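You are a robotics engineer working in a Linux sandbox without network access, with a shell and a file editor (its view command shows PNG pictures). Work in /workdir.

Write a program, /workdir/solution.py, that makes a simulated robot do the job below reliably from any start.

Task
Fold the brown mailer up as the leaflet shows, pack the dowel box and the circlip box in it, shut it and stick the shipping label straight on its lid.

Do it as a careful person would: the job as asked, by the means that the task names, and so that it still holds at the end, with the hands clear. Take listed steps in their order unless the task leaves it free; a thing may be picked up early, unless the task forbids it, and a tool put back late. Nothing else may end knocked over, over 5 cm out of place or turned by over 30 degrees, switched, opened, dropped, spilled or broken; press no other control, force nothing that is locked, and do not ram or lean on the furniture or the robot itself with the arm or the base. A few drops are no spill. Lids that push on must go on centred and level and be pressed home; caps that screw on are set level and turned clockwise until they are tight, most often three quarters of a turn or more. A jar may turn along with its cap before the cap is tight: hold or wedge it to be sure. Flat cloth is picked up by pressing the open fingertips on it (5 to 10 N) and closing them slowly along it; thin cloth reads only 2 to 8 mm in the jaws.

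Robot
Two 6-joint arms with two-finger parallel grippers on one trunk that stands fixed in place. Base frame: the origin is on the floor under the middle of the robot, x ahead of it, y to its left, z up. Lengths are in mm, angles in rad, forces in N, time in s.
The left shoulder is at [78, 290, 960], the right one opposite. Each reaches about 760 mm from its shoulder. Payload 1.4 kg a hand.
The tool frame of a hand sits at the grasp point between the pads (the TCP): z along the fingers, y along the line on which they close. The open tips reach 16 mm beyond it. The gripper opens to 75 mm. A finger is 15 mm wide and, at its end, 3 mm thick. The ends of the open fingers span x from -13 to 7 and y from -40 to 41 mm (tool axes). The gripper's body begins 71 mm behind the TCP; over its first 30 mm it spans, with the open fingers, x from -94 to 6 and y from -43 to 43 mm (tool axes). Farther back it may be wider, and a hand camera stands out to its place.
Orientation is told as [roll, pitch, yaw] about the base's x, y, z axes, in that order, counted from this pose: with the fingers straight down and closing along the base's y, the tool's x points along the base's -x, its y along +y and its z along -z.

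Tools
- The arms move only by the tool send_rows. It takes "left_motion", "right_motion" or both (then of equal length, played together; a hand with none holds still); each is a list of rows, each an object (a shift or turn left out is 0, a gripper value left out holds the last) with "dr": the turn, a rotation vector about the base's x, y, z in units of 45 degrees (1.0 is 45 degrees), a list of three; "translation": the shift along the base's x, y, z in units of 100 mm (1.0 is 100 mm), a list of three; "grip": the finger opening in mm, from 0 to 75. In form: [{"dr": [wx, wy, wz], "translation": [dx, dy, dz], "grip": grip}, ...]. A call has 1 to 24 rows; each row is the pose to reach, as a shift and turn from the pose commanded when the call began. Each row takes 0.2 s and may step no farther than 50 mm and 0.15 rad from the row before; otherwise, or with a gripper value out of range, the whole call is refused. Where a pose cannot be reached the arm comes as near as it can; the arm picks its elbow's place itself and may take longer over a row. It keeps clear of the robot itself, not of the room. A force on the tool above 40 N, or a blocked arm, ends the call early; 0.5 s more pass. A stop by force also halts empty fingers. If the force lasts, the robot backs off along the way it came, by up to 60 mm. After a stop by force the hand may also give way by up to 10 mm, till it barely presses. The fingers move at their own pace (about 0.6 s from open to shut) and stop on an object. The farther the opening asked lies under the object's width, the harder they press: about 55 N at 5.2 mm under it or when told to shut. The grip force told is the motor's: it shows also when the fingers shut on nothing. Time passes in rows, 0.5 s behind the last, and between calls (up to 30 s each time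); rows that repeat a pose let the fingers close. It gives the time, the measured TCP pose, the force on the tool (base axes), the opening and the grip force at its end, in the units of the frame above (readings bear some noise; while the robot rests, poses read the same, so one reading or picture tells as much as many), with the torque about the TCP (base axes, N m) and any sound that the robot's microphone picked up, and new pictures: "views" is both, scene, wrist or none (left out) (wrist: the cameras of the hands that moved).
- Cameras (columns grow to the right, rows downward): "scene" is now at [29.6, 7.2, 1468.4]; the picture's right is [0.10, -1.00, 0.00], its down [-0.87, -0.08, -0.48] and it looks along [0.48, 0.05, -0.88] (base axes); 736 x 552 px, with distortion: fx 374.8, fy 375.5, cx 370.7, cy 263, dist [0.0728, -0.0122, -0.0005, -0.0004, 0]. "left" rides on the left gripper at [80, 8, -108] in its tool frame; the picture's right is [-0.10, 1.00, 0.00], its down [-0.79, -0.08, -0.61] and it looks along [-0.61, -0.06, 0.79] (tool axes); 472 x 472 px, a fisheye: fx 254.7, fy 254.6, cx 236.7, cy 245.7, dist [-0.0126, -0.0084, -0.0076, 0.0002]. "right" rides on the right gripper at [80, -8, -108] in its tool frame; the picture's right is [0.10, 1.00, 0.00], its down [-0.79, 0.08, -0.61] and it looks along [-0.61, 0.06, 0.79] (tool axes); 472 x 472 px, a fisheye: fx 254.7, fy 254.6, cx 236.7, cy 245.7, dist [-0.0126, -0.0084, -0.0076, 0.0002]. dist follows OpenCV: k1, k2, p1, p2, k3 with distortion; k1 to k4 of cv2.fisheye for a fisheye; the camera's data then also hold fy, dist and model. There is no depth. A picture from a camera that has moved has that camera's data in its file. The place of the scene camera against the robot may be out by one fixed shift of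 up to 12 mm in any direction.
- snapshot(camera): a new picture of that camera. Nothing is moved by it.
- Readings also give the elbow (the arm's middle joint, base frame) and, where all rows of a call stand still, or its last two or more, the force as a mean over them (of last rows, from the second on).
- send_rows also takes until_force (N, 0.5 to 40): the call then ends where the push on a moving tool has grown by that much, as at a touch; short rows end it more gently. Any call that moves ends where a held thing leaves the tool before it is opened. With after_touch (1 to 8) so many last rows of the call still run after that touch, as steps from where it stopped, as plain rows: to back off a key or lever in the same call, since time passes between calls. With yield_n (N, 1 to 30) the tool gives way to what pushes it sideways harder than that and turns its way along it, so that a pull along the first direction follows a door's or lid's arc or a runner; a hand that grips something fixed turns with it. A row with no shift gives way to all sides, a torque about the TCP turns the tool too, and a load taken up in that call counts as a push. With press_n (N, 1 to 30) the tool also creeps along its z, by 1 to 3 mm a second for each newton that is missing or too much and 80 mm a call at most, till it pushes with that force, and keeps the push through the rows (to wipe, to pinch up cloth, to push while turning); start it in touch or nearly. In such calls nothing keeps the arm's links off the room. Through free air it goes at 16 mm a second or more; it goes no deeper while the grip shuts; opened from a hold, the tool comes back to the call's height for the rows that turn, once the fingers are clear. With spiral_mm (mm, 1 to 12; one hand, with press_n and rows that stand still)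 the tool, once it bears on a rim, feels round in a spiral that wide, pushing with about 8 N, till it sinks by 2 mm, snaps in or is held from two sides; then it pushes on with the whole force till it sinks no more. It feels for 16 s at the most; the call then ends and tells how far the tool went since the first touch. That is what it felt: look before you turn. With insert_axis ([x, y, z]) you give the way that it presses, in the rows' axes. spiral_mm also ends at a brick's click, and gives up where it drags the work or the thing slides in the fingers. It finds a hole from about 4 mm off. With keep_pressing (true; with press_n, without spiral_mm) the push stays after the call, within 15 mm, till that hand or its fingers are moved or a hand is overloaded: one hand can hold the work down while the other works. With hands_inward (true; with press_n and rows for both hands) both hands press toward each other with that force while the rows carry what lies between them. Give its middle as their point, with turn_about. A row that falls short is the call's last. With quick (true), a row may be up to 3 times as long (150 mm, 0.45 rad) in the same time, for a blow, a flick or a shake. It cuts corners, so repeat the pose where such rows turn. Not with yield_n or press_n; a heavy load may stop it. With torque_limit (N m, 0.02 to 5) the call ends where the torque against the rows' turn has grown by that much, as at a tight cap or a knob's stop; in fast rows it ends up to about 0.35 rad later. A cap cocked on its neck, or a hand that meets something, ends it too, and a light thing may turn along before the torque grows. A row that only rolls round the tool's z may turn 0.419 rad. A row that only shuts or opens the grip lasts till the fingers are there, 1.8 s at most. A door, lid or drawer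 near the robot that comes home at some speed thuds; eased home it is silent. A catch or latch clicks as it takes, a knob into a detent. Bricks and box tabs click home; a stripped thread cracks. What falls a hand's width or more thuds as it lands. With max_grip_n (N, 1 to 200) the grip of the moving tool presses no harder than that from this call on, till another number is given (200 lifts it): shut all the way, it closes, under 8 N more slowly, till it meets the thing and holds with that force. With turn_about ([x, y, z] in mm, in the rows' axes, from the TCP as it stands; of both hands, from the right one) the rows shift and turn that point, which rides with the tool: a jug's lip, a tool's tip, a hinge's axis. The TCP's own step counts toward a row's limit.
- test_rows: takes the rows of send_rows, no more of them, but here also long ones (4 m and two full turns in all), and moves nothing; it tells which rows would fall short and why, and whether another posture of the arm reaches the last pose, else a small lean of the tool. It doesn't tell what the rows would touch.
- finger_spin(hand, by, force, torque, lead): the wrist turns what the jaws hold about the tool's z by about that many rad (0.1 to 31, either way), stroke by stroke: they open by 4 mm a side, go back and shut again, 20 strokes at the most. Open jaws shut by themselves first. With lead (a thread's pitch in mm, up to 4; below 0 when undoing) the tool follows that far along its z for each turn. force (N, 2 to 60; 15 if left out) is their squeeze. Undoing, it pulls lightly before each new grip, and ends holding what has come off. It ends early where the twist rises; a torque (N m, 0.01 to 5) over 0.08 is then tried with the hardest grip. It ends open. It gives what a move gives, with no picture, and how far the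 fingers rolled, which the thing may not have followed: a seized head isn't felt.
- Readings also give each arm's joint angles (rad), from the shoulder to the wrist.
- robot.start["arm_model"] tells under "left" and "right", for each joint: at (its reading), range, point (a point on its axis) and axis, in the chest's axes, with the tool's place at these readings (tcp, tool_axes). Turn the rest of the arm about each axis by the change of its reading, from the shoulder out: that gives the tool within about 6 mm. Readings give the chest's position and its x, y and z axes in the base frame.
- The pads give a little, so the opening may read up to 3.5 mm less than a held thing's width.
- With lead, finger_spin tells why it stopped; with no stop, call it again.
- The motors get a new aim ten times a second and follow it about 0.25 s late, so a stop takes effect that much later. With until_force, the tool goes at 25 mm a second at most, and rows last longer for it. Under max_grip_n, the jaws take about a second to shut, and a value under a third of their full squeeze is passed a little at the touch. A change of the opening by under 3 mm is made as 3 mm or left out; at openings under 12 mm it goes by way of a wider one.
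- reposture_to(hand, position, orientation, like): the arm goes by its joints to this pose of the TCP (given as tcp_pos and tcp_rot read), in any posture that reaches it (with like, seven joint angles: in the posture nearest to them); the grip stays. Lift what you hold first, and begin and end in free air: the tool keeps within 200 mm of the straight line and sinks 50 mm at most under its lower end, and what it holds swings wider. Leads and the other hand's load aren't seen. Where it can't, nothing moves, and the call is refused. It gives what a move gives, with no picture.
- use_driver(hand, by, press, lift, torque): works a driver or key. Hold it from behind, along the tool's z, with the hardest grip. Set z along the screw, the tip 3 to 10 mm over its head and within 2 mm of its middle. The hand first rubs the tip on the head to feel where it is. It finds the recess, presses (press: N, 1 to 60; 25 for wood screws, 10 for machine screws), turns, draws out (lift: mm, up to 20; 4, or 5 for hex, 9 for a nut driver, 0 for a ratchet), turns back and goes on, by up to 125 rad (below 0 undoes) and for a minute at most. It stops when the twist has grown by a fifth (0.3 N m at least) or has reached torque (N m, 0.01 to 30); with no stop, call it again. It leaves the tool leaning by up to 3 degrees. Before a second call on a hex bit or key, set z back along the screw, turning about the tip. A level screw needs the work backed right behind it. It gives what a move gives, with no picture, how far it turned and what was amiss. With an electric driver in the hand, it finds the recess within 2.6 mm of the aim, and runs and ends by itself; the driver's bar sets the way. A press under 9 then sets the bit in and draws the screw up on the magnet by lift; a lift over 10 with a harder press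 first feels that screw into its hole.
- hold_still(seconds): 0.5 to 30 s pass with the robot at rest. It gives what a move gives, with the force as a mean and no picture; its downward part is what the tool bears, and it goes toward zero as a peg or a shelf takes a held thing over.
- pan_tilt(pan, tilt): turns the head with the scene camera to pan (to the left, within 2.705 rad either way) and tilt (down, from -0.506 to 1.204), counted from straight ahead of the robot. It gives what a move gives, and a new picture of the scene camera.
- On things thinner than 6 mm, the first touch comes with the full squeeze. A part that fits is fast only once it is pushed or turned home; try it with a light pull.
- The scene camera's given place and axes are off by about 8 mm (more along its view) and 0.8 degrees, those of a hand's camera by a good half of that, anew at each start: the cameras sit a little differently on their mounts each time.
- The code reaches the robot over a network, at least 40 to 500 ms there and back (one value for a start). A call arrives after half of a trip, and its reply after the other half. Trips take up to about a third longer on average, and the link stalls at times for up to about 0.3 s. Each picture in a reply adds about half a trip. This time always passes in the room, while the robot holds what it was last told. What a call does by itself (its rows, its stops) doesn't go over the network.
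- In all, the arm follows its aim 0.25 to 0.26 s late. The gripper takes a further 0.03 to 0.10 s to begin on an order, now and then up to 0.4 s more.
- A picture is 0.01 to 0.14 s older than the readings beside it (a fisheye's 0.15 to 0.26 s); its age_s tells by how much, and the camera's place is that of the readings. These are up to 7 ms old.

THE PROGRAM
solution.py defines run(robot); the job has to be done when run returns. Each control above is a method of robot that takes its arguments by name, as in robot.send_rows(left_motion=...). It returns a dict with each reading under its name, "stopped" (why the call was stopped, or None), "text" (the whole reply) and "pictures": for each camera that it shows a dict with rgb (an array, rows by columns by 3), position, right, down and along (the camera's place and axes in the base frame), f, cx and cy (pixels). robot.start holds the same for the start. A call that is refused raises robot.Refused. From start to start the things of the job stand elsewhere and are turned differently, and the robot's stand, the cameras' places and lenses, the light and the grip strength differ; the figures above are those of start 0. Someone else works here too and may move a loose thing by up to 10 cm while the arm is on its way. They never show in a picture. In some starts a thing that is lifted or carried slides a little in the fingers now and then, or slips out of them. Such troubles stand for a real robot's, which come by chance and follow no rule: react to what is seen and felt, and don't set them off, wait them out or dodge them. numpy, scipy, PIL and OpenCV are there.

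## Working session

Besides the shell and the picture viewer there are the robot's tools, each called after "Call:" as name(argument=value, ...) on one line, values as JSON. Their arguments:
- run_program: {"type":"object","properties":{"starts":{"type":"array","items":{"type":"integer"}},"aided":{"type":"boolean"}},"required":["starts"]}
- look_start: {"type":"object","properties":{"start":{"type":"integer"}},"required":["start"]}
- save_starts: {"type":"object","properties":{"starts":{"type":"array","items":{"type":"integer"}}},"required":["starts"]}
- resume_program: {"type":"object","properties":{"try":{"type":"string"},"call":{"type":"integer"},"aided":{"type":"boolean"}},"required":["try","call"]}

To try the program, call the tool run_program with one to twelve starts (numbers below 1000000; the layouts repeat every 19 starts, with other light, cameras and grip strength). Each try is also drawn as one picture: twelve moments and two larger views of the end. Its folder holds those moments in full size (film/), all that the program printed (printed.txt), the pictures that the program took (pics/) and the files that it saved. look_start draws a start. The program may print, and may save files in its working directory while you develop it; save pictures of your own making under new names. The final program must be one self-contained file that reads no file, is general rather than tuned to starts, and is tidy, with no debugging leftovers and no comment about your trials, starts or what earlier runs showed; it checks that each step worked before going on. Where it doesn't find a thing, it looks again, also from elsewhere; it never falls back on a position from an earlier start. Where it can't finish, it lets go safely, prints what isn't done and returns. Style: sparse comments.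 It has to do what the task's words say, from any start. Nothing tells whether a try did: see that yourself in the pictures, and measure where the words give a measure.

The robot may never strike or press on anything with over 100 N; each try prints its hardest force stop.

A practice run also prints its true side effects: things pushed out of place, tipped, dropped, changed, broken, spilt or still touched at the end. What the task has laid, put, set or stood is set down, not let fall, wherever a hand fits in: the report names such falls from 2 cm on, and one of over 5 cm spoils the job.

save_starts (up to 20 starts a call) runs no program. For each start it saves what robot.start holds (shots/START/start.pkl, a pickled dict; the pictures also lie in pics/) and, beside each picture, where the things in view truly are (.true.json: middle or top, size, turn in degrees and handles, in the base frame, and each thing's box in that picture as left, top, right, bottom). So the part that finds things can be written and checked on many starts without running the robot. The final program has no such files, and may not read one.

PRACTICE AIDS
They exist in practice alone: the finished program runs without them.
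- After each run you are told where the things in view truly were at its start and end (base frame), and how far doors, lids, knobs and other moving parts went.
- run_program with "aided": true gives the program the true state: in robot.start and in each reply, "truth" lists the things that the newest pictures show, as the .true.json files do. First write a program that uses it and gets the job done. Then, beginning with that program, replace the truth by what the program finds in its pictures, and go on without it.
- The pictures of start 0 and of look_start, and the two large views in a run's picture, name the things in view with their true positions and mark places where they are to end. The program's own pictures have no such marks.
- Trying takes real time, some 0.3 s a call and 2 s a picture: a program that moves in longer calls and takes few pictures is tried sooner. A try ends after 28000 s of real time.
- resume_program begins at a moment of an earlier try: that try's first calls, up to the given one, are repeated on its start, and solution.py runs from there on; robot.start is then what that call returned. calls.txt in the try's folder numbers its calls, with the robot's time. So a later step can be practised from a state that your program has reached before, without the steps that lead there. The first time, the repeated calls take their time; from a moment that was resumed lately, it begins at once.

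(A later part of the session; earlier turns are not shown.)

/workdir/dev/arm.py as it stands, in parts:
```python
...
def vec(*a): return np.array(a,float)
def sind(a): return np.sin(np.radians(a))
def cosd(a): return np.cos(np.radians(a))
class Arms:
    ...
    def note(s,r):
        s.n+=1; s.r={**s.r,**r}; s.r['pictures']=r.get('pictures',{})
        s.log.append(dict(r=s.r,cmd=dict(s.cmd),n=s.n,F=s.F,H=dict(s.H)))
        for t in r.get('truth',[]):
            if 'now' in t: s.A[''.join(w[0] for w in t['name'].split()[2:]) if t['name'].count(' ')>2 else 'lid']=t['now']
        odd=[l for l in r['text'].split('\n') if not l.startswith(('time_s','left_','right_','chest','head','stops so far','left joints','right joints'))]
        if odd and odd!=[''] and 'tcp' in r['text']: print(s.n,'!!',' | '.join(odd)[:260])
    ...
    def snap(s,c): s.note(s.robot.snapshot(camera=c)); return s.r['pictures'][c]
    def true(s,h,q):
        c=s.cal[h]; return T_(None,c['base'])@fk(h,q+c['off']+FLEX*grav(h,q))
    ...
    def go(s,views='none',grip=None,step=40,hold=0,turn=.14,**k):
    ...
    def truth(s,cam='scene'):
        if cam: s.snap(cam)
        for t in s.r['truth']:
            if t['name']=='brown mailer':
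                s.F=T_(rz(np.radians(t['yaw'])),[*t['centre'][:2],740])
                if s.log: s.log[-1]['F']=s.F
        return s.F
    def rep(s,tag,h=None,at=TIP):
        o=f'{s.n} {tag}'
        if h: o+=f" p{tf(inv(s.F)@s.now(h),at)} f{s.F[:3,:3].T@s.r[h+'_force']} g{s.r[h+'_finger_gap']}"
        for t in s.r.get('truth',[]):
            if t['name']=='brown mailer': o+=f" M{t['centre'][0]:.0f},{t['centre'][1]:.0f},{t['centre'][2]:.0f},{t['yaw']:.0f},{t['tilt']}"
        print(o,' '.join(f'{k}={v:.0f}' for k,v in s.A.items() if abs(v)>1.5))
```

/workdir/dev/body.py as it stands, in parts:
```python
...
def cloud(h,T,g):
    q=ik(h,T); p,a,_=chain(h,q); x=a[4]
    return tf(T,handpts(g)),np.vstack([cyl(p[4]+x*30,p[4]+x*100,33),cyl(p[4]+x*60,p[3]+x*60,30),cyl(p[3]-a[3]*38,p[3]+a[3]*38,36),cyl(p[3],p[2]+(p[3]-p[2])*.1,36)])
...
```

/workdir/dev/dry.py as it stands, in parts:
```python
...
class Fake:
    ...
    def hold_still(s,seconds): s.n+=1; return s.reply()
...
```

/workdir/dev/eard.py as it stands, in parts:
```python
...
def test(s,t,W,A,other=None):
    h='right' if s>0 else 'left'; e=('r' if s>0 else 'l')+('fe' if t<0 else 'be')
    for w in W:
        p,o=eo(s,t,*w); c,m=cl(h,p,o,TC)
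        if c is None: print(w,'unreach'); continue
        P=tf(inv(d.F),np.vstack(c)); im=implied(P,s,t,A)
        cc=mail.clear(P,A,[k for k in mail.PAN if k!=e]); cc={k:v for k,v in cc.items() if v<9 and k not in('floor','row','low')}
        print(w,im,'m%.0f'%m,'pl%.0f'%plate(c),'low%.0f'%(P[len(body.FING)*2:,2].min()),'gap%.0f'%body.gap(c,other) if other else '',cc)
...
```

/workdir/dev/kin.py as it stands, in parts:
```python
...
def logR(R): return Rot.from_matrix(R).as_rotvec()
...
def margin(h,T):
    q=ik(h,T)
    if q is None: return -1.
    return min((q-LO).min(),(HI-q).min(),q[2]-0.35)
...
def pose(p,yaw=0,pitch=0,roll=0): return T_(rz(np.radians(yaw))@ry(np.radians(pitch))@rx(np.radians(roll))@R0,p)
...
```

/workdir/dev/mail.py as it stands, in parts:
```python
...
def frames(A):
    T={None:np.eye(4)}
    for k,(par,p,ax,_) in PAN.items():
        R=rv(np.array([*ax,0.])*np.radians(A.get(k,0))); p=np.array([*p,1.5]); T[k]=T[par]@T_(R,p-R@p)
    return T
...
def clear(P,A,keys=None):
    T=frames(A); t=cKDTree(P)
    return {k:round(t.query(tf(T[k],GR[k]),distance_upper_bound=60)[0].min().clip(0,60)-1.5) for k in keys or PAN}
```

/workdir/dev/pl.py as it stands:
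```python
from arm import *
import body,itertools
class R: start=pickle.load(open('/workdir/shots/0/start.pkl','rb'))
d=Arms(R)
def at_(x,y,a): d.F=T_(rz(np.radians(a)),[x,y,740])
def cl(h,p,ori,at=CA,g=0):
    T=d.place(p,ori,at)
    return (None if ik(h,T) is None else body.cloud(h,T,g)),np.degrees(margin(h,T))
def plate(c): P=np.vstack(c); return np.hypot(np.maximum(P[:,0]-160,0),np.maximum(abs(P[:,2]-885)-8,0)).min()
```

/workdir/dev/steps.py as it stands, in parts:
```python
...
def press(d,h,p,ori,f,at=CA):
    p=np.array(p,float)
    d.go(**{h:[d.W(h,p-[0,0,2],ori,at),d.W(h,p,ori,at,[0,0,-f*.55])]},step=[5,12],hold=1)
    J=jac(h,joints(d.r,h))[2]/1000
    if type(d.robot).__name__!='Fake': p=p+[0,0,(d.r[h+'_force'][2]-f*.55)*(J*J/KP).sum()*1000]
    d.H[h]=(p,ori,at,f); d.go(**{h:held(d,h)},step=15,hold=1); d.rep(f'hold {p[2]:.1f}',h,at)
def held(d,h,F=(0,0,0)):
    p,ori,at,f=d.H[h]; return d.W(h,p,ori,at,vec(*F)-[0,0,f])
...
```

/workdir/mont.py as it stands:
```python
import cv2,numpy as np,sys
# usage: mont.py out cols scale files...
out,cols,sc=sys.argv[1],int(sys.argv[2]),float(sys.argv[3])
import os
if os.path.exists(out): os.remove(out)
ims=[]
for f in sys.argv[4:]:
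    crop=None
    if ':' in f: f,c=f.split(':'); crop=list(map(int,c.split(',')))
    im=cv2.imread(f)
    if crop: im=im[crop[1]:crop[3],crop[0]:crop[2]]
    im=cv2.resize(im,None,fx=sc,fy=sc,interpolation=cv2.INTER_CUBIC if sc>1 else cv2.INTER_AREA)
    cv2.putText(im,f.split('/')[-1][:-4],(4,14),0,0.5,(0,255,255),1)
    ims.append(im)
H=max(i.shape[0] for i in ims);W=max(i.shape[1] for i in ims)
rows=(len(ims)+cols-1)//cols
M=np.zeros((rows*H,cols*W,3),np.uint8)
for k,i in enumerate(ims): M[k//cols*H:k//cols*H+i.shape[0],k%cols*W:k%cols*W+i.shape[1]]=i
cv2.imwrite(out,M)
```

```bash
cd /workdir; cat >> dev/steps.py <<'E'
TC=vec(-3,0,15)
def eo(s,t,u,v,z,dl,p,lean): return vec(s*u,-t*v,z),(s*(90-t*dl),p,-s*t*lean)
def ear(d,s,t,dwell=3):
    h='right' if s>0 else 'left'
    def W(w,e=None,f=0): return d.W(h,*eo(s,t,*w),TC,None if e is None else vec(-s*sind(e),-t*cosd(e),0)*f)
    if t<0: A=[W((140,-75,90,0,-30,10)),W((126,-84,45,0,-30,3)),W((124,-84,18,0,-30,0))]; B=[W((124,-55,16,0,-30,0),20,3),W((122,-35,14,0,-30,0),50,4)]
    else: A=[W((155,-60,95,0,-33,25)),W((140,-78,58,0,-33,25)),W((128,-86,32,0,-33,25))]; B=[W((128,-68,32,0,-33,20),5,2),W((126,-53,25,0,-35,5),25,3),W((122,-36,15,0,-33,-3),50,4)]
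    d.go(**{h:A},grip=0,step=30); d.rep('before',h,TC)
    d.go(**{h:B},step=14); d.rep('ear 50',h,TC)
    d.go(**{h:[W((112,-22,14,-10,-30,0),75,4),W((92,-20,14,-20,-30,10),100,4)]},step=14); d.rep('ear 100',h,TC)
    d.go(**{h:[W((70,-22,14,-25,-28,20),125,4),W((62,-25,14,-25,-28,22),135,4)]},step=14,hold=1); d.rep('ear 135',h,TC)
    d.note(d.robot.hold_still(seconds=dwell)); d.rep('dwell',h,TC)
    d.go(**{h:[W((68,-10,16,-25,-28,15)),W((80,-2,50,-10,-28,5)),W((110,-2,95,0,-30,5))]},step=25,views='scene'); d.rep('left')
E
cat > solution.py <<'E'
import sys; sys.path.insert(0,'/workdir/dev')
from steps import *
@wrap
def run(d):
    d.truth(None); d.go(right=[d.W('right',(170,20,130),(90,-30,5),CA)],grip=0)
    ear(d,1,-1); d.truth(None); ear(d,1,1)
E
python3 dev/dry.py 046 37
```

```text
restored 0.0 37 /workdir/runs/046_start0/cmd.pkl
DRY call 39: hands gap 80 body height 65 plate 0
real 4
dry ok 50 calls 17 s
```

```bash
cd /workdir; python3 - <<'E'
import re
s=open('dev/steps.py').read()
s=s.replace("A=[W((140,-75,90,0,-30,10)),W((126,-84,45,0,-30,3)),W((124,-84,18,0,-30,0))]","A=[W((175,-25,60,0,-30,10)),W((165,-70,24,0,-30,8)),W((145,-86,20,0,-30,5)),W((124,-84,18,0,-30,3))]")
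open('dev/steps.py','w').write(s)
E
python3 dev/dry.py 046 37
```

```text
restored 0.0 37 /workdir/runs/046_start0/cmd.pkl
DRY call 39: hands gap 80 body height 64 plate 19
real 4
dry ok 50 calls 17 s
```

Call:
resume_program(try="046_start0", call=37, aided=true)

```text
start 0: the program ran to its end; ended at 133 s after 13 calls; force stops 0; side effects: mb mailer front is still touched; picture: runs/047_start0/film.png
truly, at the start (base frame, mm): brown mailer middle [323.0, 43.0, 741.0], turned -91.0 degrees; dowel box middle [564.0, -256.0, 748.0], turned -102.0 degrees; brown mailer inside top [327.0, 42.0, 743.0], turned -91.0 degrees; circlip box middle [464.0, -216.0, 749.0], turned -3.0 degrees; shipping label middle [511.0, 326.0, 815.0], turned -60.0 degrees; brown mailer left outer wall middle [325.0, 162.0, 741.0], turned to -0.0 degrees (shut 90.0, open 0.0); brown mailer left wall top middle [326.0, 195.0, 741.0], turned to 0.0 degrees (shut 90.0, open 0.0); brown mailer left front ear middle [242.0, 153.0, 741.0], turned to -0.0 degrees (shut 90.0, open 0.0); brown mailer left inner wall middle [326.0, 229.0, 741.0], turned to 0.0 degrees (shut 90.0, open 0.0); brown mailer left back ear middle [408.0, 150.0, 741.0], turned to 0.0 degrees (shut 90.0, open 0.0); brown mailer front wall middle [239.0, 44.0, 741.0], turned to 0.0 degrees (shut 90.0, open 0.0); brown mailer back wall middle [408.0, 41.0, 741.0], turned to -0.0 degrees (shut 90.0, open 0.0); brown mailer left lid wing middle [493.0, 139.0, 741.0], turned to 0.0 degrees (shut 90.0, open 0.0); brown mailer lid middle [491.0, 40.0, 741.0], turned to -0.0 degrees (shut 90.0, open 0.0); brown mailer right front ear middle [238.0, -65.0, 741.0], turned to -0.0 degrees (shut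 90.0, open 0.0); brown mailer right outer wall middle [321.0, -76.0, 741.0], turned to -0.0 degrees (shut 90.0, open 0.0)
truly, at the end (base frame, mm): brown mailer middle [364.0, 84.0, 742.0], turned -113.0 degrees; dowel box middle [564.0, -256.0, 748.0], turned -102.0 degrees; brown mailer inside top [368.0, 83.0, 743.0], turned -113.0 degrees; circlip box middle [464.0, -216.0, 749.0], turned -3.0 degrees; brown mailer front wall middle [314.0, 106.0, 772.0], turned to 88.9 degrees (shut 90.0, open 0.0); brown mailer left front ear middle [352.0, 207.0, 770.0], turned to -12.9 degrees (shut 90.0, open 0.0); brown mailer right lid wing middle [410.0, -44.0, 844.0], turned to -1.4 degrees (shut 90.0, open 0.0); brown mailer right back ear middle [370.0, -36.0, 771.0], turned to 10.0 degrees (shut 90.0, open 0.0); brown mailer right front ear middle [302.0, 19.0, 771.0], turned to 90.1 degrees (shut 90.0, open 0.0); brown mailer right wall top middle [303.0, -56.0, 742.0], turned to 1.0 degrees (shut 90.0, open 0.0); brown mailer left outer wall middle [411.0, 194.0, 742.0], turned to 0.7 degrees (shut 90.0, open 0.0); brown mailer right outer wall middle [317.0, -25.0, 742.0], turned to 0.2 degrees (shut 90.0, open 0.0); brown mailer right inner wall middle [290.0, -86.0, 743.0], turned to -0.0 degrees (shut 90.0, open 0.0); brown mailer back wall middle [417.0, 62.0, 772.0], turned to 82.8 degrees (shut 90.0, open 0.0); brown mailer left wall top middle [425.0, 225.0, 742.0], turned to 0.3 degrees (shut 90.0, open 0.0); brown mailer left back ear middle [465.0, 159.0, 770.0], turned to -13.1 degrees (shut 90.0, open 0.0)
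truly, parts that move: brown mailer left outer wall turns from 90 (shut) to 0 (open) degrees: -0 at the start, -0 to 0.7 on the way, 0.7 at the end; brown mailer left wall top turns from 90 (shut) to 0 (open) degrees: 0 at the start, 0 to 0.3 on the way, 0.3 at the end; brown mailer left front ear turns from 90 (shut) to 0 (open) degrees: -0 at the start, -28.5 to -0 on the way, -12.9 at the end; brown mailer left inner wall turns from 90 (shut) to 0 (open) degrees: 0 at the start, 0 to 0 on the way, -0 at the end; brown mailer left back ear turns from 90 (shut) to 0 (open) degrees: 0 at the start, -30 to 0.1 on the way, -13.1 at the end; brown mailer front wall turns from 90 (shut) to 0 (open) degrees: 0 at the start, 0 to 147.2 on the way, 88.9 at the end; brown mailer back wall turns from 90 (shut) to 0 (open) degrees: -0 at the start, -0 to 149.1 on the way, 82.8 at the end; brown mailer left lid wing turns from 90 (shut) to 0 (open) degrees: 0 at the start, 0 to 0.1 on the way, 0.1 at the end
restored 0.0 37 /workdir/runs/046_start0/cmd.pkl
39 before p[123.4 -84.3  18.2] f[ 0.1 -0.3  0.5] g0.0 M364,61,742,-116,0 fw=86 lfe=-13 bw=82 lbe=-13 rbe=-13 rfe=-13
40 ear 50 p[107.1 -26.7  23.2] f[ 1.1 -2.7  0.8] g0.0 M367,62,742,-114,0 fw=87 lfe=-13 bw=82 lbe=-13 rbe=-13 rfe=63
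41 ear 100 p[ 76.5 -24.2  24.4] f[ 2.1 -1.   0.5] g0.0 M367,62,742,-114,0 fw=87 lfe=-13 bw=82 lbe=-13 rbe=-13 rfe=116
42 ear 135 p[ 53.4 -35.2  20.8] f[1.1 1.1 0.3] g0.0 M367,62,742,-114,0 fw=87 lfe=-13 bw=82 lbe=-13 rbe=-13 rfe=157
43 dwell p[ 52.7 -34.9  21.2] f[ 0.4 -0.  -0.4] g0.0 M367,62,742,-114,0 fw=87 lfe=-13 bw=82 lbe=-13 rbe=-13 rfe=156
44 left M367,62,742,-114,0 fw=87 lfe=-13 bw=82 lbe=-13 rbe=-13 rfe=90
45 before p[128.9  82.5  33. ] f[-0.   0.1 -0.1] g0.0 M367,62,742,-114,0 fw=86 lfe=-13 bw=82 lbe=-13 rbe=-13 rfe=90 lid=-31
46 ear 50 p[118.8  36.7  23.5] f[7.2 0.6 5.6] g0.0 M367,62,741,-114,0 fw=86 lfe=-13 rlw=-6 bw=95 lbe=-13 rbe=27 rfe=90 lid=-31
47 ear 100 p[103.6  45.2  26. ] f[11.9  1.9 11. ] g0.0 M367,75,741,-112,0 fw=88 lfe=-13 bw=96 lbe=-13 rbe=27 rfe=90 lid=-31
48 ear 135 p[87.3 59.2 29.4] f[12.6  0.   9.6] g0.0 M373,87,741,-109,0 fw=89 lfe=-13 bw=95 lbe=-13 rbe=28 rfe=90 lid=-31
49 dwell p[87.4 59.1 29.3] f[12.8  0.  11. ] g0.0 M373,87,741,-109,0 fw=89 lfe=-13 bw=95 lbe=-13 rbe=28 rfe=90 lid=-31
50 left M364,85,742,-113,0 fw=89 lfe=-13 bw=83 lbe=-13 rbe=10 rfe=90 lid=-31
real 57
```

```bash
cd /workdir; ls runs/047_start0/film; cat runs/047_start0/calls.txt | tail -14 | cut -c1-100; python3 mont.py v/a.png 3 2.2 $(ls runs/047_start0/film/* | tail -3 | sed 's/$/:250,100,480,290/')
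```

```text
00_59s.png
01_66s.png
02_72s.png
03_84s.png
04_89s.png
05_96s.png
06_103s.png
07_110s.png
08_117s.png
09_127s.png
10_133s.png
11_133s.png
37 103.3 s send_rows
38 105.3 s send_rows
39 107.5 s send_rows
40 109.7 s send_rows
41 111.3 s send_rows
42 113.0 s send_rows
43 116.7 s hold_still
44 119.0 s send_rows
45 121.3 s send_rows
46 123.5 s send_rows
47 125.2 s send_rows
48 126.8 s send_rows
49 130.7 s hold_still
50 132.9 s send_rows
```

View /workdir/v/a.png

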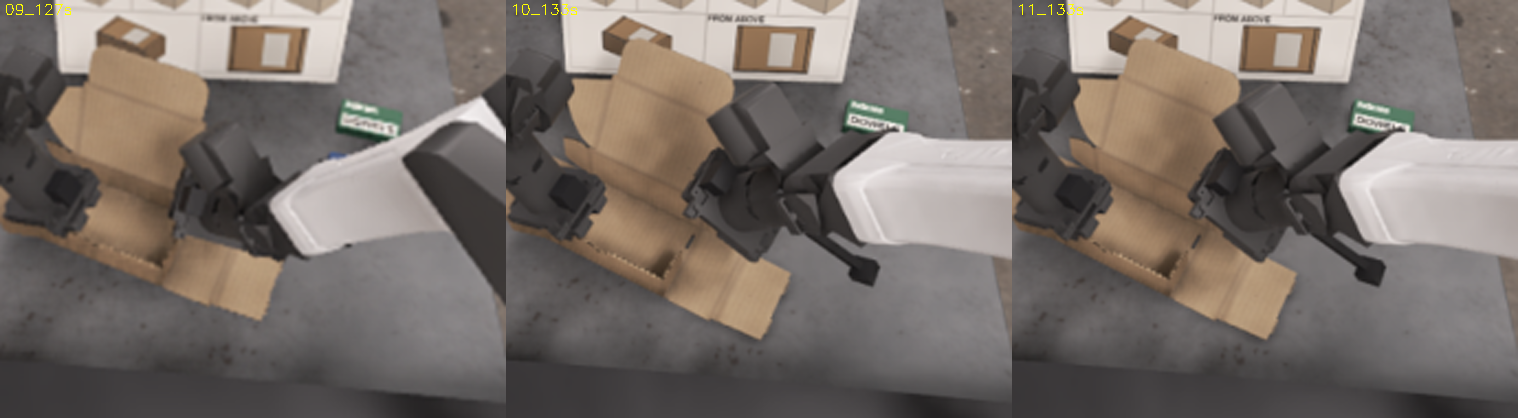

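```bash
cd /workdir; cat > dev/lay.py <<'E'
from geo import *
import glob
def layout(i):
    o={}
    for f in sorted(glob.glob(f'/workdir/shots/{i}/pics/*.true.json')):
        j=json.load(open(f))
        for t in (j if isinstance(j,list) else j.get('things',j.get('truth'))): o[t['name']]=t
    return o
if __name__=='__main__':
    print(open(glob.glob('/workdir/shots/0/pics/*scene.true.json')[0]).read()[:700])
    for i in range(19):
        o=layout(i); print(i,' '.join(f"{k[:5]}({o[k]['centre'][0]:.0f},{o[k]['centre'][1]:.0f},{o[k]['yaw']:.0f})" for k in('brown mailer','dowel box','circlip box','shipping label') if k in o))
E
cd dev; python3 lay.py
```

```text
{"time_s": 0.0, "things": [{"name": "brown mailer", "centre": [323.0, 43.0, 741.0], "size": [176.0, 108.0, 3.0], "yaw": -91.0, "tilt": 0, "foot_top_z": [740.0, 743.0], "box": [318, 276, 409, 334]}, {"name": "dowel box", "centre": [564.0, -256.0, 748.0], "size": [85.0, 50.0, 17.0], "yaw": -102.0, "tilt": 0, "foot_top_z": [740.0, 757.0], "box": [482, 200, 525, 230]}, {"name": "brown mailer inside", "top": [327.0, 42.0, 743.0], "size": [132.0, 81.0], "yaw": -91.0}, {"name": "circlip box", "centre": [464.0, -216.0, 749.0], "size": [75.0, 45.0, 18.0], "yaw": -3.0, "tilt": 0, "foot_top_z": [740.0, 758.0], "box": [477, 233, 501, 270]}, {"name": "shipping label", "centre": [511.0, 326.0, 815.0], "si
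0 brown(323,43,-91) dowel(564,-256,-102) circl(464,-216,-3) shipp(511,326,-60)
1 brown(459,17,153) dowel(549,-294,144) circl(353,-437,-11) shipp(518,240,-90)
2 brown(426,-30,-83) dowel(580,-194,133) circl(374,-335,-161) shipp(502,404,-96)
3 brown(405,-4,164) dowel(577,-271,-169) circl(307,-302,154) shipp(455,355,-127)
4 brown(354,-57,-100) dowel(518,-352,-79) circl(320,-363,-121) shipp(444,198,-74)
5 brown(460,105,-105) dowel(629,-118,-35) circl(600,-224,-100) shipp(566,466,-122)
6 brown(277,10,-81) dowel(508,-240,139) circl(401,-318,117) shipp(383,297,-53)
7 brown(445,-102,-71) dowel(648,-342,105) circl(553,-357,-104) shipp(648,209,-105)
8 brown(363,-17,-109) dowel(456,-320,109) circl(302,-329,-26) shipp(492,254,-79)
9 brown(385,-100,-94) dowel(484,-343,98) circl(658,-277,8) shipp(639,240,-110)
10 brown(251,-86,-64) dowel(408,-221,-75) circl(539,-240,-155) shipp(429,332,-82)
11 brown(439,31,-83) dowel(637,-212,139) circl(529,-292,0) shipp(578,273,-69)
12 brown(341,-92,-82) dowel(571,-263,113) circl(466,-300,80) shipp(381,283,-91)
13 brown(409,54,119) dowel(445,-316,100) circl(320,-271,-19) shipp(598,270,-63)
14 brown(361,82,-99) dowel(506,-224,76) circl(394,-245,63) shipp(527,322,-109)
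15 brown(468,-63,-106) dowel(565,-263,-56) circl(450,-364,-145) shipp(529,252,-91)
16 brown(404,63,-87) dowel(544,-181,94) circl(639,-194,-110) shipp(513,364,-109)
17 brown(300,-19,-116) dowel(412,-333,10) circl(279,-326,-120) shipp(496,179,-66)
18 brown(416,19,-56) dowel(567,-270,43) circl(428,-331,-108) shipp(535,308,-95)
```

```bash
cd /workdir/dev; cat > /tmp/t.py <<'E'
import sys; sys.path.insert(0,'/workdir/dev')
from eard import *
def eargrip(s,a,e,pit,r=33,hg=38,back=0):
    k=('r' if s>0 else 'l')+'be'; T=mail.frames({'bw':a,k:e})[k]
    G=T@T_(rx(-np.pi/2),[s*(85+r),54+hg,1.5])@T_(rz(np.pi/2))@pose([0,0,0],90*s,pit,0)@T_(None,[0,0,-back])
    return G
for M in((364,61,-116),(350,0,-90),(400,0,-90),(350,0,-105)):
  at_(*M); print(M)
  for s,h,o in((1,'right','left'),(-1,'left','right')):
    L=cl(o,(-70*s,-57,42),(-90*s,-30,4*s))[0]
    for e,g,bk,pit in((-13,26,50,-35),(-13,26,25,-35),(-13,26,0,-35),(20,3,0,-35),(60,3,0,-35),(90,3,0,-35),(110,3,0,-35),(125,3,0,-35)):
        a=83 if e<0 else 86; G=eargrip(s,a,e,pit,back=bk); T=d.F@G
        if ik(h,T) is None: print('unreach'); continue
        c=body.cloud(h,T,g); P=tf(inv(d.F),np.vstack(c)); k=h[0]+'be'
        cc=mail.clear(P,{'bw':a,'fw':86,'lid':-31,k:e,'rfe':-13,'lfe':-13},[x for x in mail.PAN if x!=k])
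        print(h,e,G[:3,3],'m%.0f pl%.0f gap%.0f'%(np.degrees(margin(h,T)),plate(c),body.gap(c,L)),{k:v for k,v in cc.items() if v<10})
E
python3 /tmp/t.py
```

```text
(364, 61, -116)
right -13 [145.1  77.4  78.2] m55 pl160 gap145 {'rlw': -1}
right -13 [131.1  71.7  58.2] m55 pl163 gap128 {'lid': 7, 'tf': 9, 'rlw': -1}
right -13 [117.2  66.   38.3] m55 pl167 gap113 {'lid': -1, 'tf': 9, 'rlw': -1}
right 20 [116.   45.4  40.2] m43 pl78 gap101 {'bw': 9, 'lid': 7, 'rlw': 0}
right 60 [101.5  28.1  41.4] m51 pl41 gap78 {'bw': 9, 'rlw': 7}
right 90 [85.  23.7 41.7] m44 pl49 gap19 {'bw': 9, 'lid': 9}
right 110 [73.7 25.7 41.6] m20 pl78 gap1 {'bw': 6, 'lid': 6, 'rlw': 7}
right 125 [66.1 29.7 41.3] m4 pl114 gap1 {'bw': 4, 'lid': 4, 'rlw': 5}
unreach
left -13 [-131.1   71.7   58.2] m-8 pl215 gap128 {'lid': 7, 'tf': 9, 'llw': -1}
left -13 [-117.2   66.    38.3] m-0 pl212 gap113 {'lid': -1, 'tf': 9, 'llw': -1}
left 20 [-116.    45.4   40.2] m37 pl233 gap101 {'bw': 9, 'lid': 7, 'llw': 0}
left 60 [-101.5   28.1   41.4] m59 pl174 gap92 {'bw': 9, 'llw': 7}
left 90 [-85.   23.7  41.7] m52 pl117 gap61 {'bw': 9, 'lid': 9}
left 110 [-73.7  25.7  41.6] m55 pl105 gap33 {'bw': 6, 'lid': 6, 'llw': 7}
left 125 [-66.1  29.7  41.3] m60 pl106 gap1 {'bw': 4, 'lid': 4, 'llw': 5}
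(350, 0, -90)
right -13 [145.1  77.4  78.2] m29 pl227 gap145 {'rlw': -1}
right -13 [131.1  71.7  58.2] m31 pl220 gap128 {'lid': 7, 'tf': 9, 'rlw': -1}
right -13 [117.2  66.   38.3] m34 pl214 gap113 {'lid': -1, 'tf': 9, 'rlw': -1}
right 20 [116.   45.4  40.2] m54 pl170 gap101 {'bw': 9, 'lid': 7, 'rlw': 0}
right 60 [101.5  28.1  41.4] m45 pl79 gap92 {'bw': 9, 'rlw': 7}
right 90 [85.  23.7 41.7] m51 pl64 gap49 {'bw': 9, 'lid': 9}
right 110 [73.7 25.7 41.6] m60 pl69 gap24 {'bw': 6, 'lid': 6, 'rlw': 7}
right 125 [66.1 29.7 41.3] m42 pl86 gap1 {'bw': 4, 'lid': 4, 'rlw': 5}
left -13 [-145.1   77.4   78.2] m29 pl227 gap145 {'llw': -1}
left -13 [-131.1   71.7   58.2] m31 pl220 gap128 {'lid': 7, 'tf': 9, 'llw': -1}
left -13 [-117.2   66.    38.3] m34 pl214 gap113 {'lid': -1, 'tf': 9, 'llw': -1}
left 20 [-116.    45.4   40.2] m54 pl170 gap101 {'bw': 9, 'lid': 7, 'llw': 0}
left 60 [-101.5   28.1   41.4] m45 pl79 gap92 {'bw': 9, 'llw': 7}
left 90 [-85.   23.7  41.7] m51 pl64 gap49 {'bw': 9, 'lid': 9}
left 110 [-73.7  25.7  41.6] m60 pl69 gap23 {'bw': 6, 'lid': 6, 'llw': 7}
left 125 [-66.1  29.7  41.3] m42 pl86 gap1 {'bw': 4, 'lid': 4, 'llw': 5}
(400, 0, -90)
right -13 [145.1  77.4  78.2] m21 pl232 gap145 {'rlw': -1}
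right -13 [131.1  71.7  58.2] m26 pl227 gap128 {'lid': 7, 'tf': 9, 'rlw': -1}
right -13 [117.2  66.   38.3] m31 pl222 gap113 {'lid': -1, 'tf': 9, 'rlw': -1}
right 20 [116.   45.4  40.2] m60 pl219 gap101 {'bw': 9, 'lid': 7, 'rlw': 0}
right 60 [101.5  28.1  41.4] m56 pl126 gap92 {'bw': 9, 'rlw': 7}
right 90 [85.  23.7 41.7] m62 pl111 gap57 {'bw': 9, 'lid': 9}
right 110 [73.7 25.7 41.6] m61 pl116 gap30 {'bw': 6, 'lid': 6, 'rlw': 7}
right 125 [66.1 29.7 41.3] m47 pl134 gap1 {'bw': 4, 'lid': 4, 'rlw': 5}
left -13 [-145.1   77.4   78.2] m21 pl232 gap145 {'llw': -1}
left -13 [-131.1   71.7   58.2] m26 pl227 gap128 {'lid': 7, 'tf': 9, 'llw': -1}
left -13 [-117.2   66.    38.3] m31 pl222 gap113 {'lid': -1, 'tf': 9, 'llw': -1}
left 20 [-116.    45.4   40.2] m60 pl219 gap101 {'bw': 9, 'lid': 7, 'llw': 0}
left 60 [-101.5   28.1   41.4] m56 pl126 gap92 {'bw': 9, 'llw': 7}
left 90 [-85.   23.7  41.7] m62 pl111 gap57 {'bw': 9, 'lid': 9}
left 110 [-73.7  25.7  41.6] m61 pl116 gap30 {'bw': 6, 'lid': 6, 'llw': 7}
left 125 [-66.1  29.7  41.3] m47 pl134 gap1 {'bw': 4, 'lid': 4, 'llw': 5}
(350, 0, -105)
right -13 [145.1  77.4  78.2] m46 pl187 gap145 {'rlw': -1}
right -13 [131.1  71.7  58.2] m49 pl187 gap128 {'lid': 7, 'tf': 9, 'rlw': -1}
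right -13 [117.2  66.   38.3] m51 pl188 gap113 {'lid': -1, 'tf': 9, 'rlw': -1}
right 20 [116.   45.4  40.2] m41 pl106 gap101 {'bw': 9, 'lid': 7, 'rlw': 0}
right 60 [101.5  28.1  41.4] m39 pl47 gap92 {'bw': 9, 'rlw': 7}
right 90 [85.  23.7 41.7] m51 pl46 gap44 {'bw': 9, 'lid': 9}
right 110 [73.7 25.7 41.6] m40 pl64 gap13 {'bw': 6, 'lid': 6, 'rlw': 7}
right 125 [66.1 29.7 41.3] m23 pl92 gap1 {'bw': 4, 'lid': 4, 'rlw': 5}
left -13 [-145.1   77.4   78.2] m9 pl225 gap145 {'llw': -1}
left -13 [-131.1   71.7   58.2] m16 pl220 gap128 {'lid': 7, 'tf': 9, 'llw': -1}
left -13 [-117.2   66.    38.3] m18 pl216 gap113 {'lid': -1, 'tf': 9, 'llw': -1}
left 20 [-116.    45.4   40.2] m57 pl220 gap101 {'bw': 9, 'lid': 7, 'llw': 0}
left 60 [-101.5   28.1   41.4] m53 pl123 gap92 {'bw': 9, 'llw': 7}
left 90 [-85.   23.7  41.7] m54 pl84 gap69 {'bw': 9, 'lid': 9}
left 110 [-73.7  25.7  41.6] m61 pl82 gap37 {'bw': 6, 'lid': 6, 'llw': 7}
left 125 [-66.1  29.7  41.3] m59 pl87 gap1 {'bw': 4, 'lid': 4, 'llw': 5}
```

```bash
cd /workdir/dev; cat > /tmp/t.py <<'E'
import sys; sys.path.insert(0,'/workdir/dev')
from eard import *
at_(364,61,-116); A=dict(fw=86,bw=84,lid=-31,rfe=-13,lfe=-13,rbe=-13,lbe=-13)
for X,pit in((-65,-35),(-35,-30),(-35,-38)):
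  c,m=cl('left',(X,0,3),(-90,pit,0),g=62); P=tf(inv(d.F),np.vstack(c)); print(X,pit,m,{k:v for k,v in mail.clear(P,{**A,'lfe':80,'lbe':80}).items() if v<10})
  test(1,1,[(112,-22,14,-10,-30,0),(92,-20,14,-20,-33,10),(74,-22,14,-25,-35,20),(66,-25,14,-25,-35,22),(66,-25,14,-10,-38,22),(66,-25,14,-45,-35,15)],A,c)
E
python3 /tmp/t.py
```

```text
-65 -35 19.478733912015695 {'floor': 0, 'fw': 1, 'bw': 2, 'lid': 4, 'lfe': -1, 'lbe': -1, 'llw': 1}
(112, -22, 14, -10, -30, 0) [76. 41. 47.] m46 pl118 low61 gap82 {}
(92, -20, 14, -20, -33, 10) [99. 44. 45.] m43 pl100 low49 gap71 {}
(74, -22, 14, -25, -35, 20) [121.  38.  16.] m40 pl75 low37 gap65 {}
(66, -25, 14, -25, -35, 22) [133.  40.  17.] m41 pl73 low35 gap58 {}
(66, -25, 14, -10, -38, 22) [133.  38.  17.] m39 pl57 low27 gap56 {}
(66, -25, 14, -45, -35, 15) [131.  32.   8.] m51 pl124 low41 gap58 {'bw': 2, 'lid': 7, 'rlw': -1}
-35 -30 27.895742680585563 {'floor': 0, 'fw': 0, 'bw': 0, 'lid': -1, 'llw': 4}
(112, -22, 14, -10, -30, 0) [76. 41. 47.] m46 pl118 low61 gap43 {}
(92, -20, 14, -20, -33, 10) [99. 44. 45.] m43 pl100 low49 gap34 {}
(74, -22, 14, -25, -35, 20) [121.  38.  16.] m40 pl75 low37 gap31 {}
(66, -25, 14, -25, -35, 22) [133.  40.  17.] m41 pl73 low35 gap24 {}
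(66, -25, 14, -10, -38, 22) [133.  38.  17.] m39 pl57 low27 gap16 {}
(66, -25, 14, -45, -35, 15) [131.  32.   8.] m51 pl124 low41 gap25 {'bw': 2, 'lid': 7, 'rlw': -1}
-35 -38 23.079072802456768 {'floor': 0, 'fw': -1, 'bw': 0, 'lid': 0, 'lfe': 3, 'lbe': 4, 'llw': -1}
(112, -22, 14, -10, -30, 0) [76. 41. 47.] m46 pl118 low61 gap58 {}
(92, -20, 14, -20, -33, 10) [99. 44. 45.] m43 pl100 low49 gap47 {}
(74, -22, 14, -25, -35, 20) [121.  38.  16.] m40 pl75 low37 gap42 {}
(66, -25, 14, -25, -35, 22) [133.  40.  17.] m41 pl73 low35 gap36 {}
(66, -25, 14, -10, -38, 22) [133.  38.  17.] m39 pl57 low27 gap32 {}
(66, -25, 14, -45, -35, 15) [131.  32.   8.] m51 pl124 low41 gap36 {'bw': 2, 'lid': 7, 'rlw': -1}
```

```bash
cd /workdir; cat >> dev/steps.py <<'E'
def unwall(d,h):
    p,o,at,f=d.H.pop(h); d.go(**{h:[d.W(h,p,o,at)]*2+[d.W(h,p+[0,0,40],o,at)]},grip=[10,24,24],step=20)
def straddle(d,s):
    h='right' if s>0 else 'left'; o=(90*s,-33,0)
    d.go(**{h:[d.W(h,(35*s,0,85),o,CA),d.W(h,(35*s,0,40),o,CA),d.W(h,(35*s,0,14),o,CA)]},grip=[40,50,58],step=25); press(d,h,(35*s,0,3),o,20)
E
python3 - <<'E'
s=open('/workdir/dev/steps.py').read()
s=s.replace("B=[W((128,-68,32,0,-33,20),5,2),W((126,-53,25,0,-35,5),25,3),W((122,-36,15,0,-33,-3),50,4)]","B=[W((126,-68,32,0,-33,20),5,1.5),W((123,-53,25,0,-35,5),25,2),W((120,-36,15,0,-33,-3),50,2.5)]")
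s=s.replace("75,4),W((92,-20,14,-20,-30,10),100,4)","75,2.5),W((92,-20,14,-20,-33,10),100,2.5)").replace("W((70,-22,14,-25,-28,20),125,4),W((62,-25,14,-25,-28,22),135,4)","W((72,-22,14,-25,-33,20),125,3),W((64,-25,14,-25,-33,22),135,3)")
open('/workdir/dev/steps.py','w').write(s)
E
cat > solution.py <<'E'
import sys; sys.path.insert(0,'/workdir/dev')
from steps import *
@wrap
def run(d):
    d.truth(None); unwall(d,'left'); d.truth(None); straddle(d,-1); d.truth(None)
    ear(d,1,1)
E
python3 dev/dry.py 047 44
```

```text
restored 0.0 44 /workdir/runs/047_start0/cmd.pkl
DRY call 54: hands gap 20 body height 50 plate 69
real 4
dry ok 54 calls 14 s
```

Call:
resume_program(try="047_start0", call=44, aided=true)

```text
start 0: the program ran to its end; ended at 141 s after 10 calls; force stops 0; side effects: mb mailer is still touched; picture: runs/048_start0/film.png
truly, at the start (base frame, mm): brown mailer middle [323.0, 43.0, 741.0], turned -91.0 degrees; dowel box middle [564.0, -256.0, 748.0], turned -102.0 degrees; brown mailer inside top [327.0, 42.0, 743.0], turned -91.0 degrees; circlip box middle [464.0, -216.0, 749.0], turned -3.0 degrees; shipping label middle [511.0, 326.0, 815.0], turned -60.0 degrees; brown mailer left outer wall middle [325.0, 162.0, 741.0], turned to -0.0 degrees (shut 90.0, open 0.0); brown mailer left wall top middle [326.0, 195.0, 741.0], turned to 0.0 degrees (shut 90.0, open 0.0); brown mailer left front ear middle [242.0, 153.0, 741.0], turned to -0.0 degrees (shut 90.0, open 0.0); brown mailer left inner wall middle [326.0, 229.0, 741.0], turned to 0.0 degrees (shut 90.0, open 0.0); brown mailer left back ear middle [408.0, 150.0, 741.0], turned to 0.0 degrees (shut 90.0, open 0.0); brown mailer front wall middle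 [239.0, 44.0, 741.0], turned to 0.0 degrees (shut 90.0, open 0.0); brown mailer back wall middle [408.0, 41.0, 741.0], turned to -0.0 degrees (shut 90.0, open 0.0); brown mailer left lid wing middle [493.0, 139.0, 741.0], turned to 0.0 degrees (shut 90.0, open 0.0); brown mailer lid middle [491.0, 40.0, 741.0], turned to -0.0 degrees (shut 90.0, open 0.0); brown mailer right front ear middle [238.0, -65.0, 741.0], turned to -0.0 degrees (shut 90.0, open 0.0); brown mailer right outer wall middle [321.0, -76.0, 741.0], turned to -0.0 degrees (shut 90.0, open 0.0)
truly, at the end (base frame, mm): brown mailer middle [366.0, 62.0, 741.0], turned -114.0 degrees; dowel box middle [564.0, -256.0, 748.0], turned -102.0 degrees; brown mailer inside top [370.0, 61.0, 743.0], turned -114.0 degrees; circlip box middle [464.0, -216.0, 749.0], turned -3.0 degrees; shipping label middle [511.0, 326.0, 815.0], turned -60.0 degrees; brown mailer front wall middle [314.0, 86.0, 771.0], turned to 82.7 degrees (shut 90.0, open 0.0); brown mailer back wall middle [424.0, 36.0, 771.0], turned to 71.8 degrees (shut 90.0, open 0.0); brown mailer left outer wall middle [415.0, 171.0, 742.0], turned to 0.0 degrees (shut 90.0, open 0.0); brown mailer right front ear middle [300.0, -1.0, 773.0], turned to 90.1 degrees (shut 90.0, open 0.0); brown mailer right back ear middle [367.0, -34.0, 777.0], turned to 83.4 degrees (shut 90.0, open 0.0); brown mailer left front ear middle [353.0, 187.0, 770.0], turned to -12.9 degrees (shut 90.0, open 0.0); brown mailer left back ear middle [473.0, 133.0, 767.0], turned to -13.1 degrees (shut 90.0, open 0.0); brown mailer right outer wall middle [317.0, -46.0, 742.0], turned to 0.0 degrees (shut 90.0, open 0.0); brown mailer right wall top middle [304.0,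 -77.0, 742.0], turned to 0.2 degrees (shut 90.0, open 0.0); brown mailer right lid wing middle [428.0, -74.0, 835.0], turned to -0.8 degrees (shut 90.0, open 0.0); brown mailer left wall top middle [429.0, 202.0, 742.0], turned to 0.3 degrees (shut 90.0, open 0.0)
truly, parts that move: brown mailer left outer wall turns from 90 (shut) to 0 (open) degrees: -0 at the start, -0 to -0 on the way, 0 at the end; brown mailer left wall top turns from 90 (shut) to 0 (open) degrees: 0 at the start, 0 to 0.3 on the way, 0.3 at the end; brown mailer left front ear turns from 90 (shut) to 0 (open) degrees: -0 at the start, -12.9 to -0 on the way, -12.9 at the end; brown mailer left inner wall turns from 90 (shut) to 0 (open) degrees: 0 at the start, 0 to 0 on the way, -0 at the end; brown mailer left back ear turns from 90 (shut) to 0 (open) degrees: 0 at the start, -13.1 to 0 on the way, -13.1 at the end; brown mailer front wall turns from 90 (shut) to 0 (open) degrees: 0 at the start, 0 to 86.7 on the way, 82.7 at the end; brown mailer back wall turns from 90 (shut) to 0 (open) degrees: -0 at the start, -0 to 89.6 on the way, 71.8 at the end; brown mailer left lid wing turns from 90 (shut) to 0 (open) degrees: 0 at the start, 0 to 0.1 on the way, 0.1 at the end
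restored 0.0 44 /workdir/runs/047_start0/cmd.pkl
48 hold 0.1 p[-38.9  -1.6   0.8] f[ 0.3 -2.8 21.5] g58.6 M366,62,741,-114,0 rfe=90 fw=83 lfe=-13 rbe=-13 bw=82 lbe=-13 lid=-30
49 before p[128.8  83.6  32.4] f[1.2 0.2 1.5] g0.0 M366,62,741,-114,0 rfe=90 fw=83 lfe=-13 rbe=-13 bw=82 lbe=-13 lid=-30
50 ear 50 p[110.8  35.3  22.9] f[1.5 0.7 0.6] g0.0 M366,62,741,-114,0 rfe=90 fw=83 lfe=-13 rbe=47 bw=90 lbe=-13 lid=-30
51 ear 100 p[81.6 27.7 24.1] f[0.9 1.7 0.8] g0.0 M366,62,741,-114,0 rfe=90 fw=83 lfe=-13 rbe=108 bw=90 lbe=-13 lid=-30
52 ear 135 p[55.2 33.9 24.1] f[ 2.1 -1.3  1. ] g0.0 M366,62,741,-114,0 rfe=90 fw=83 lfe=-13 rbe=145 bw=74 lbe=-13 lid=-30
53 dwell p[55.1 33.8 24.1] f[ 1.5 -0.4  0. ] g0.0 M366,62,741,-114,0 rfe=90 fw=83 lfe=-13 rbe=145 bw=74 lbe=-13 lid=-30
54 left M366,62,741,-114,0 rfe=90 fw=83 lfe=-13 rbe=83 bw=72 lbe=-13 lid=-30
real 23
```

```bash
cd /workdir; python3 - <<'E'
s=open('/workdir/dev/steps.py').read()
i=s.index('def ear('); j=s.index('def unwall')
s=s[:i]+'''def ear(d,s,t,dwell=3):
    h='right' if s>0 else 'left'
    def W(w,e=None,f=0): return d.W(h,*eo(s,t,*w),TC,None if e is None else vec(-s*sind(e),-t*cosd(e),0)*f)
    if t<0: A=[W((175,-25,70,0,-30,10)),W((165,-70,24,0,-30,8)),W((145,-86,20,0,-30,5)),W((124,-84,18,0,-30,3))]; B=[W((124,-55,16,0,-30,0),20,1),W((122,-35,14,0,-30,0),50,1)]
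    else: A=[W((155,-60,95,0,-33,25)),W((140,-78,58,0,-33,25)),W((128,-86,32,0,-33,25))]; B=[W((126,-68,32,0,-33,20),5,1),W((123,-53,25,0,-35,5),25,1),W((120,-36,15,0,-33,-3),50,1)]
    d.go(**{h:A},grip=0,step=30); d.rep('before',h,TC)
    d.go(**{h:B},step=14); d.rep('ear 50',h,TC)
    d.go(**{h:[W((112,-22,13,-10,-30,0),75,1),W((92,-19,12,-20,-33,12),100,1)]},step=14); d.rep('ear 100',h,TC)
    d.go(**{h:[W((76,-19,12,-25,-33,22),120,1)]+([W((64,-25,14,-25,-33,22),135,1)] if t<0 else [])},step=14,hold=1); d.rep('ear end',h,TC)
    d.note(d.robot.hold_still(seconds=dwell)); d.rep('dwell',h,TC)
    d.go(**{h:[W((95,-16,13,-20,-33,15)),W((125,-10,16,-10,-33,10)),W((135,-10,80,0,-30,10))]},step=25); d.rep('left')
def carry(d,h,x,y,a):
    p,o,at,f=d.H[h]; F0=d.F; F1=T_(rz(np.radians(a)),[x,y,740]); w=logR(F1[:3,:3]@F0[:3,:3].T); P=[]
    for t in np.linspace(0,1,6):
        d.F=T_(rv(w*t)@F0[:3,:3],F0[:3,3]+(F1[:3,3]-F0[:3,3])*t); P.append(d.W(h,p,o,at,[0,0,-1.5]))
    d.go(**{h:P+[held(d,h)]},step=12,hold=1); d.rep('carried',h,at)
    if type(d.robot).__name__=='Fake': d.robot.tr[0].update(centre=F1[:3,3],yaw=a)
def gripwall(d,s,X):
    h='right' if s>0 else 'left'; p=vec(X*s,-58,42); o=(90*s,-30,-4*s)
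    d.go(**{h:[d.W(h,p+[0,0,45],o,CA),d.W(h,p,o,CA)]},grip=30,step=25); d.go(**{h:[d.W(h,p,o,CA)]},grip=0,hold=3)
    d.H[h]=(p,o,CA,10); d.go(**{h:held(d,h)},step=8); d.rep('wall held',h,CA)
def unstraddle(d,h):
    p,o,at,f=d.H.pop(h); d.go(**{h:[d.W(h,p,o,at),d.W(h,p+[0,0,12],o,at),d.W(h,p+[0,0,85],o,at)]},grip=[58,40,40],step=22)
'''+s[j:]
s=s.replace("def straddle(d,s):","def straddle(d,s,X=35,pit=-33):").replace("o=(90*s,-33,0)","o=(90*s,pit,0)").replace("35*s,0,","X*s,0,")
open('/workdir/dev/steps.py','w').write(s)
E
cat > solution.py <<'E'
import sys; sys.path.insert(0,'/workdir/dev')
from steps import *
@wrap
def run(d):
    d.truth(None); d.go(right=[d.W('right',(230,20,150),(80,-25,5),CA)],grip=0)
    carry(d,'left',372,20,-92); d.truth(None)
    ear(d,1,-1); unwall(d,'left'); d.truth(None); straddle(d,-1); d.truth(None); ear(d,1,1)
    unstraddle(d,'left'); d.go(left=[d.W('left',(-150,0,100),(-90,-33,0),CA)]); d.truth(None)
    straddle(d,1); d.truth(None); ear(d,-1,1)
    unstraddle(d,'right'); d.truth(None); gripwall(d,1,35); d.truth(None); ear(d,-1,-1); d.snap('scene')
E
python3 dev/dry.py 046 37
```

```text
restored 0.0 37 /workdir/runs/046_start0/cmd.pkl
real 8
dry ok 77 calls 56 s
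```

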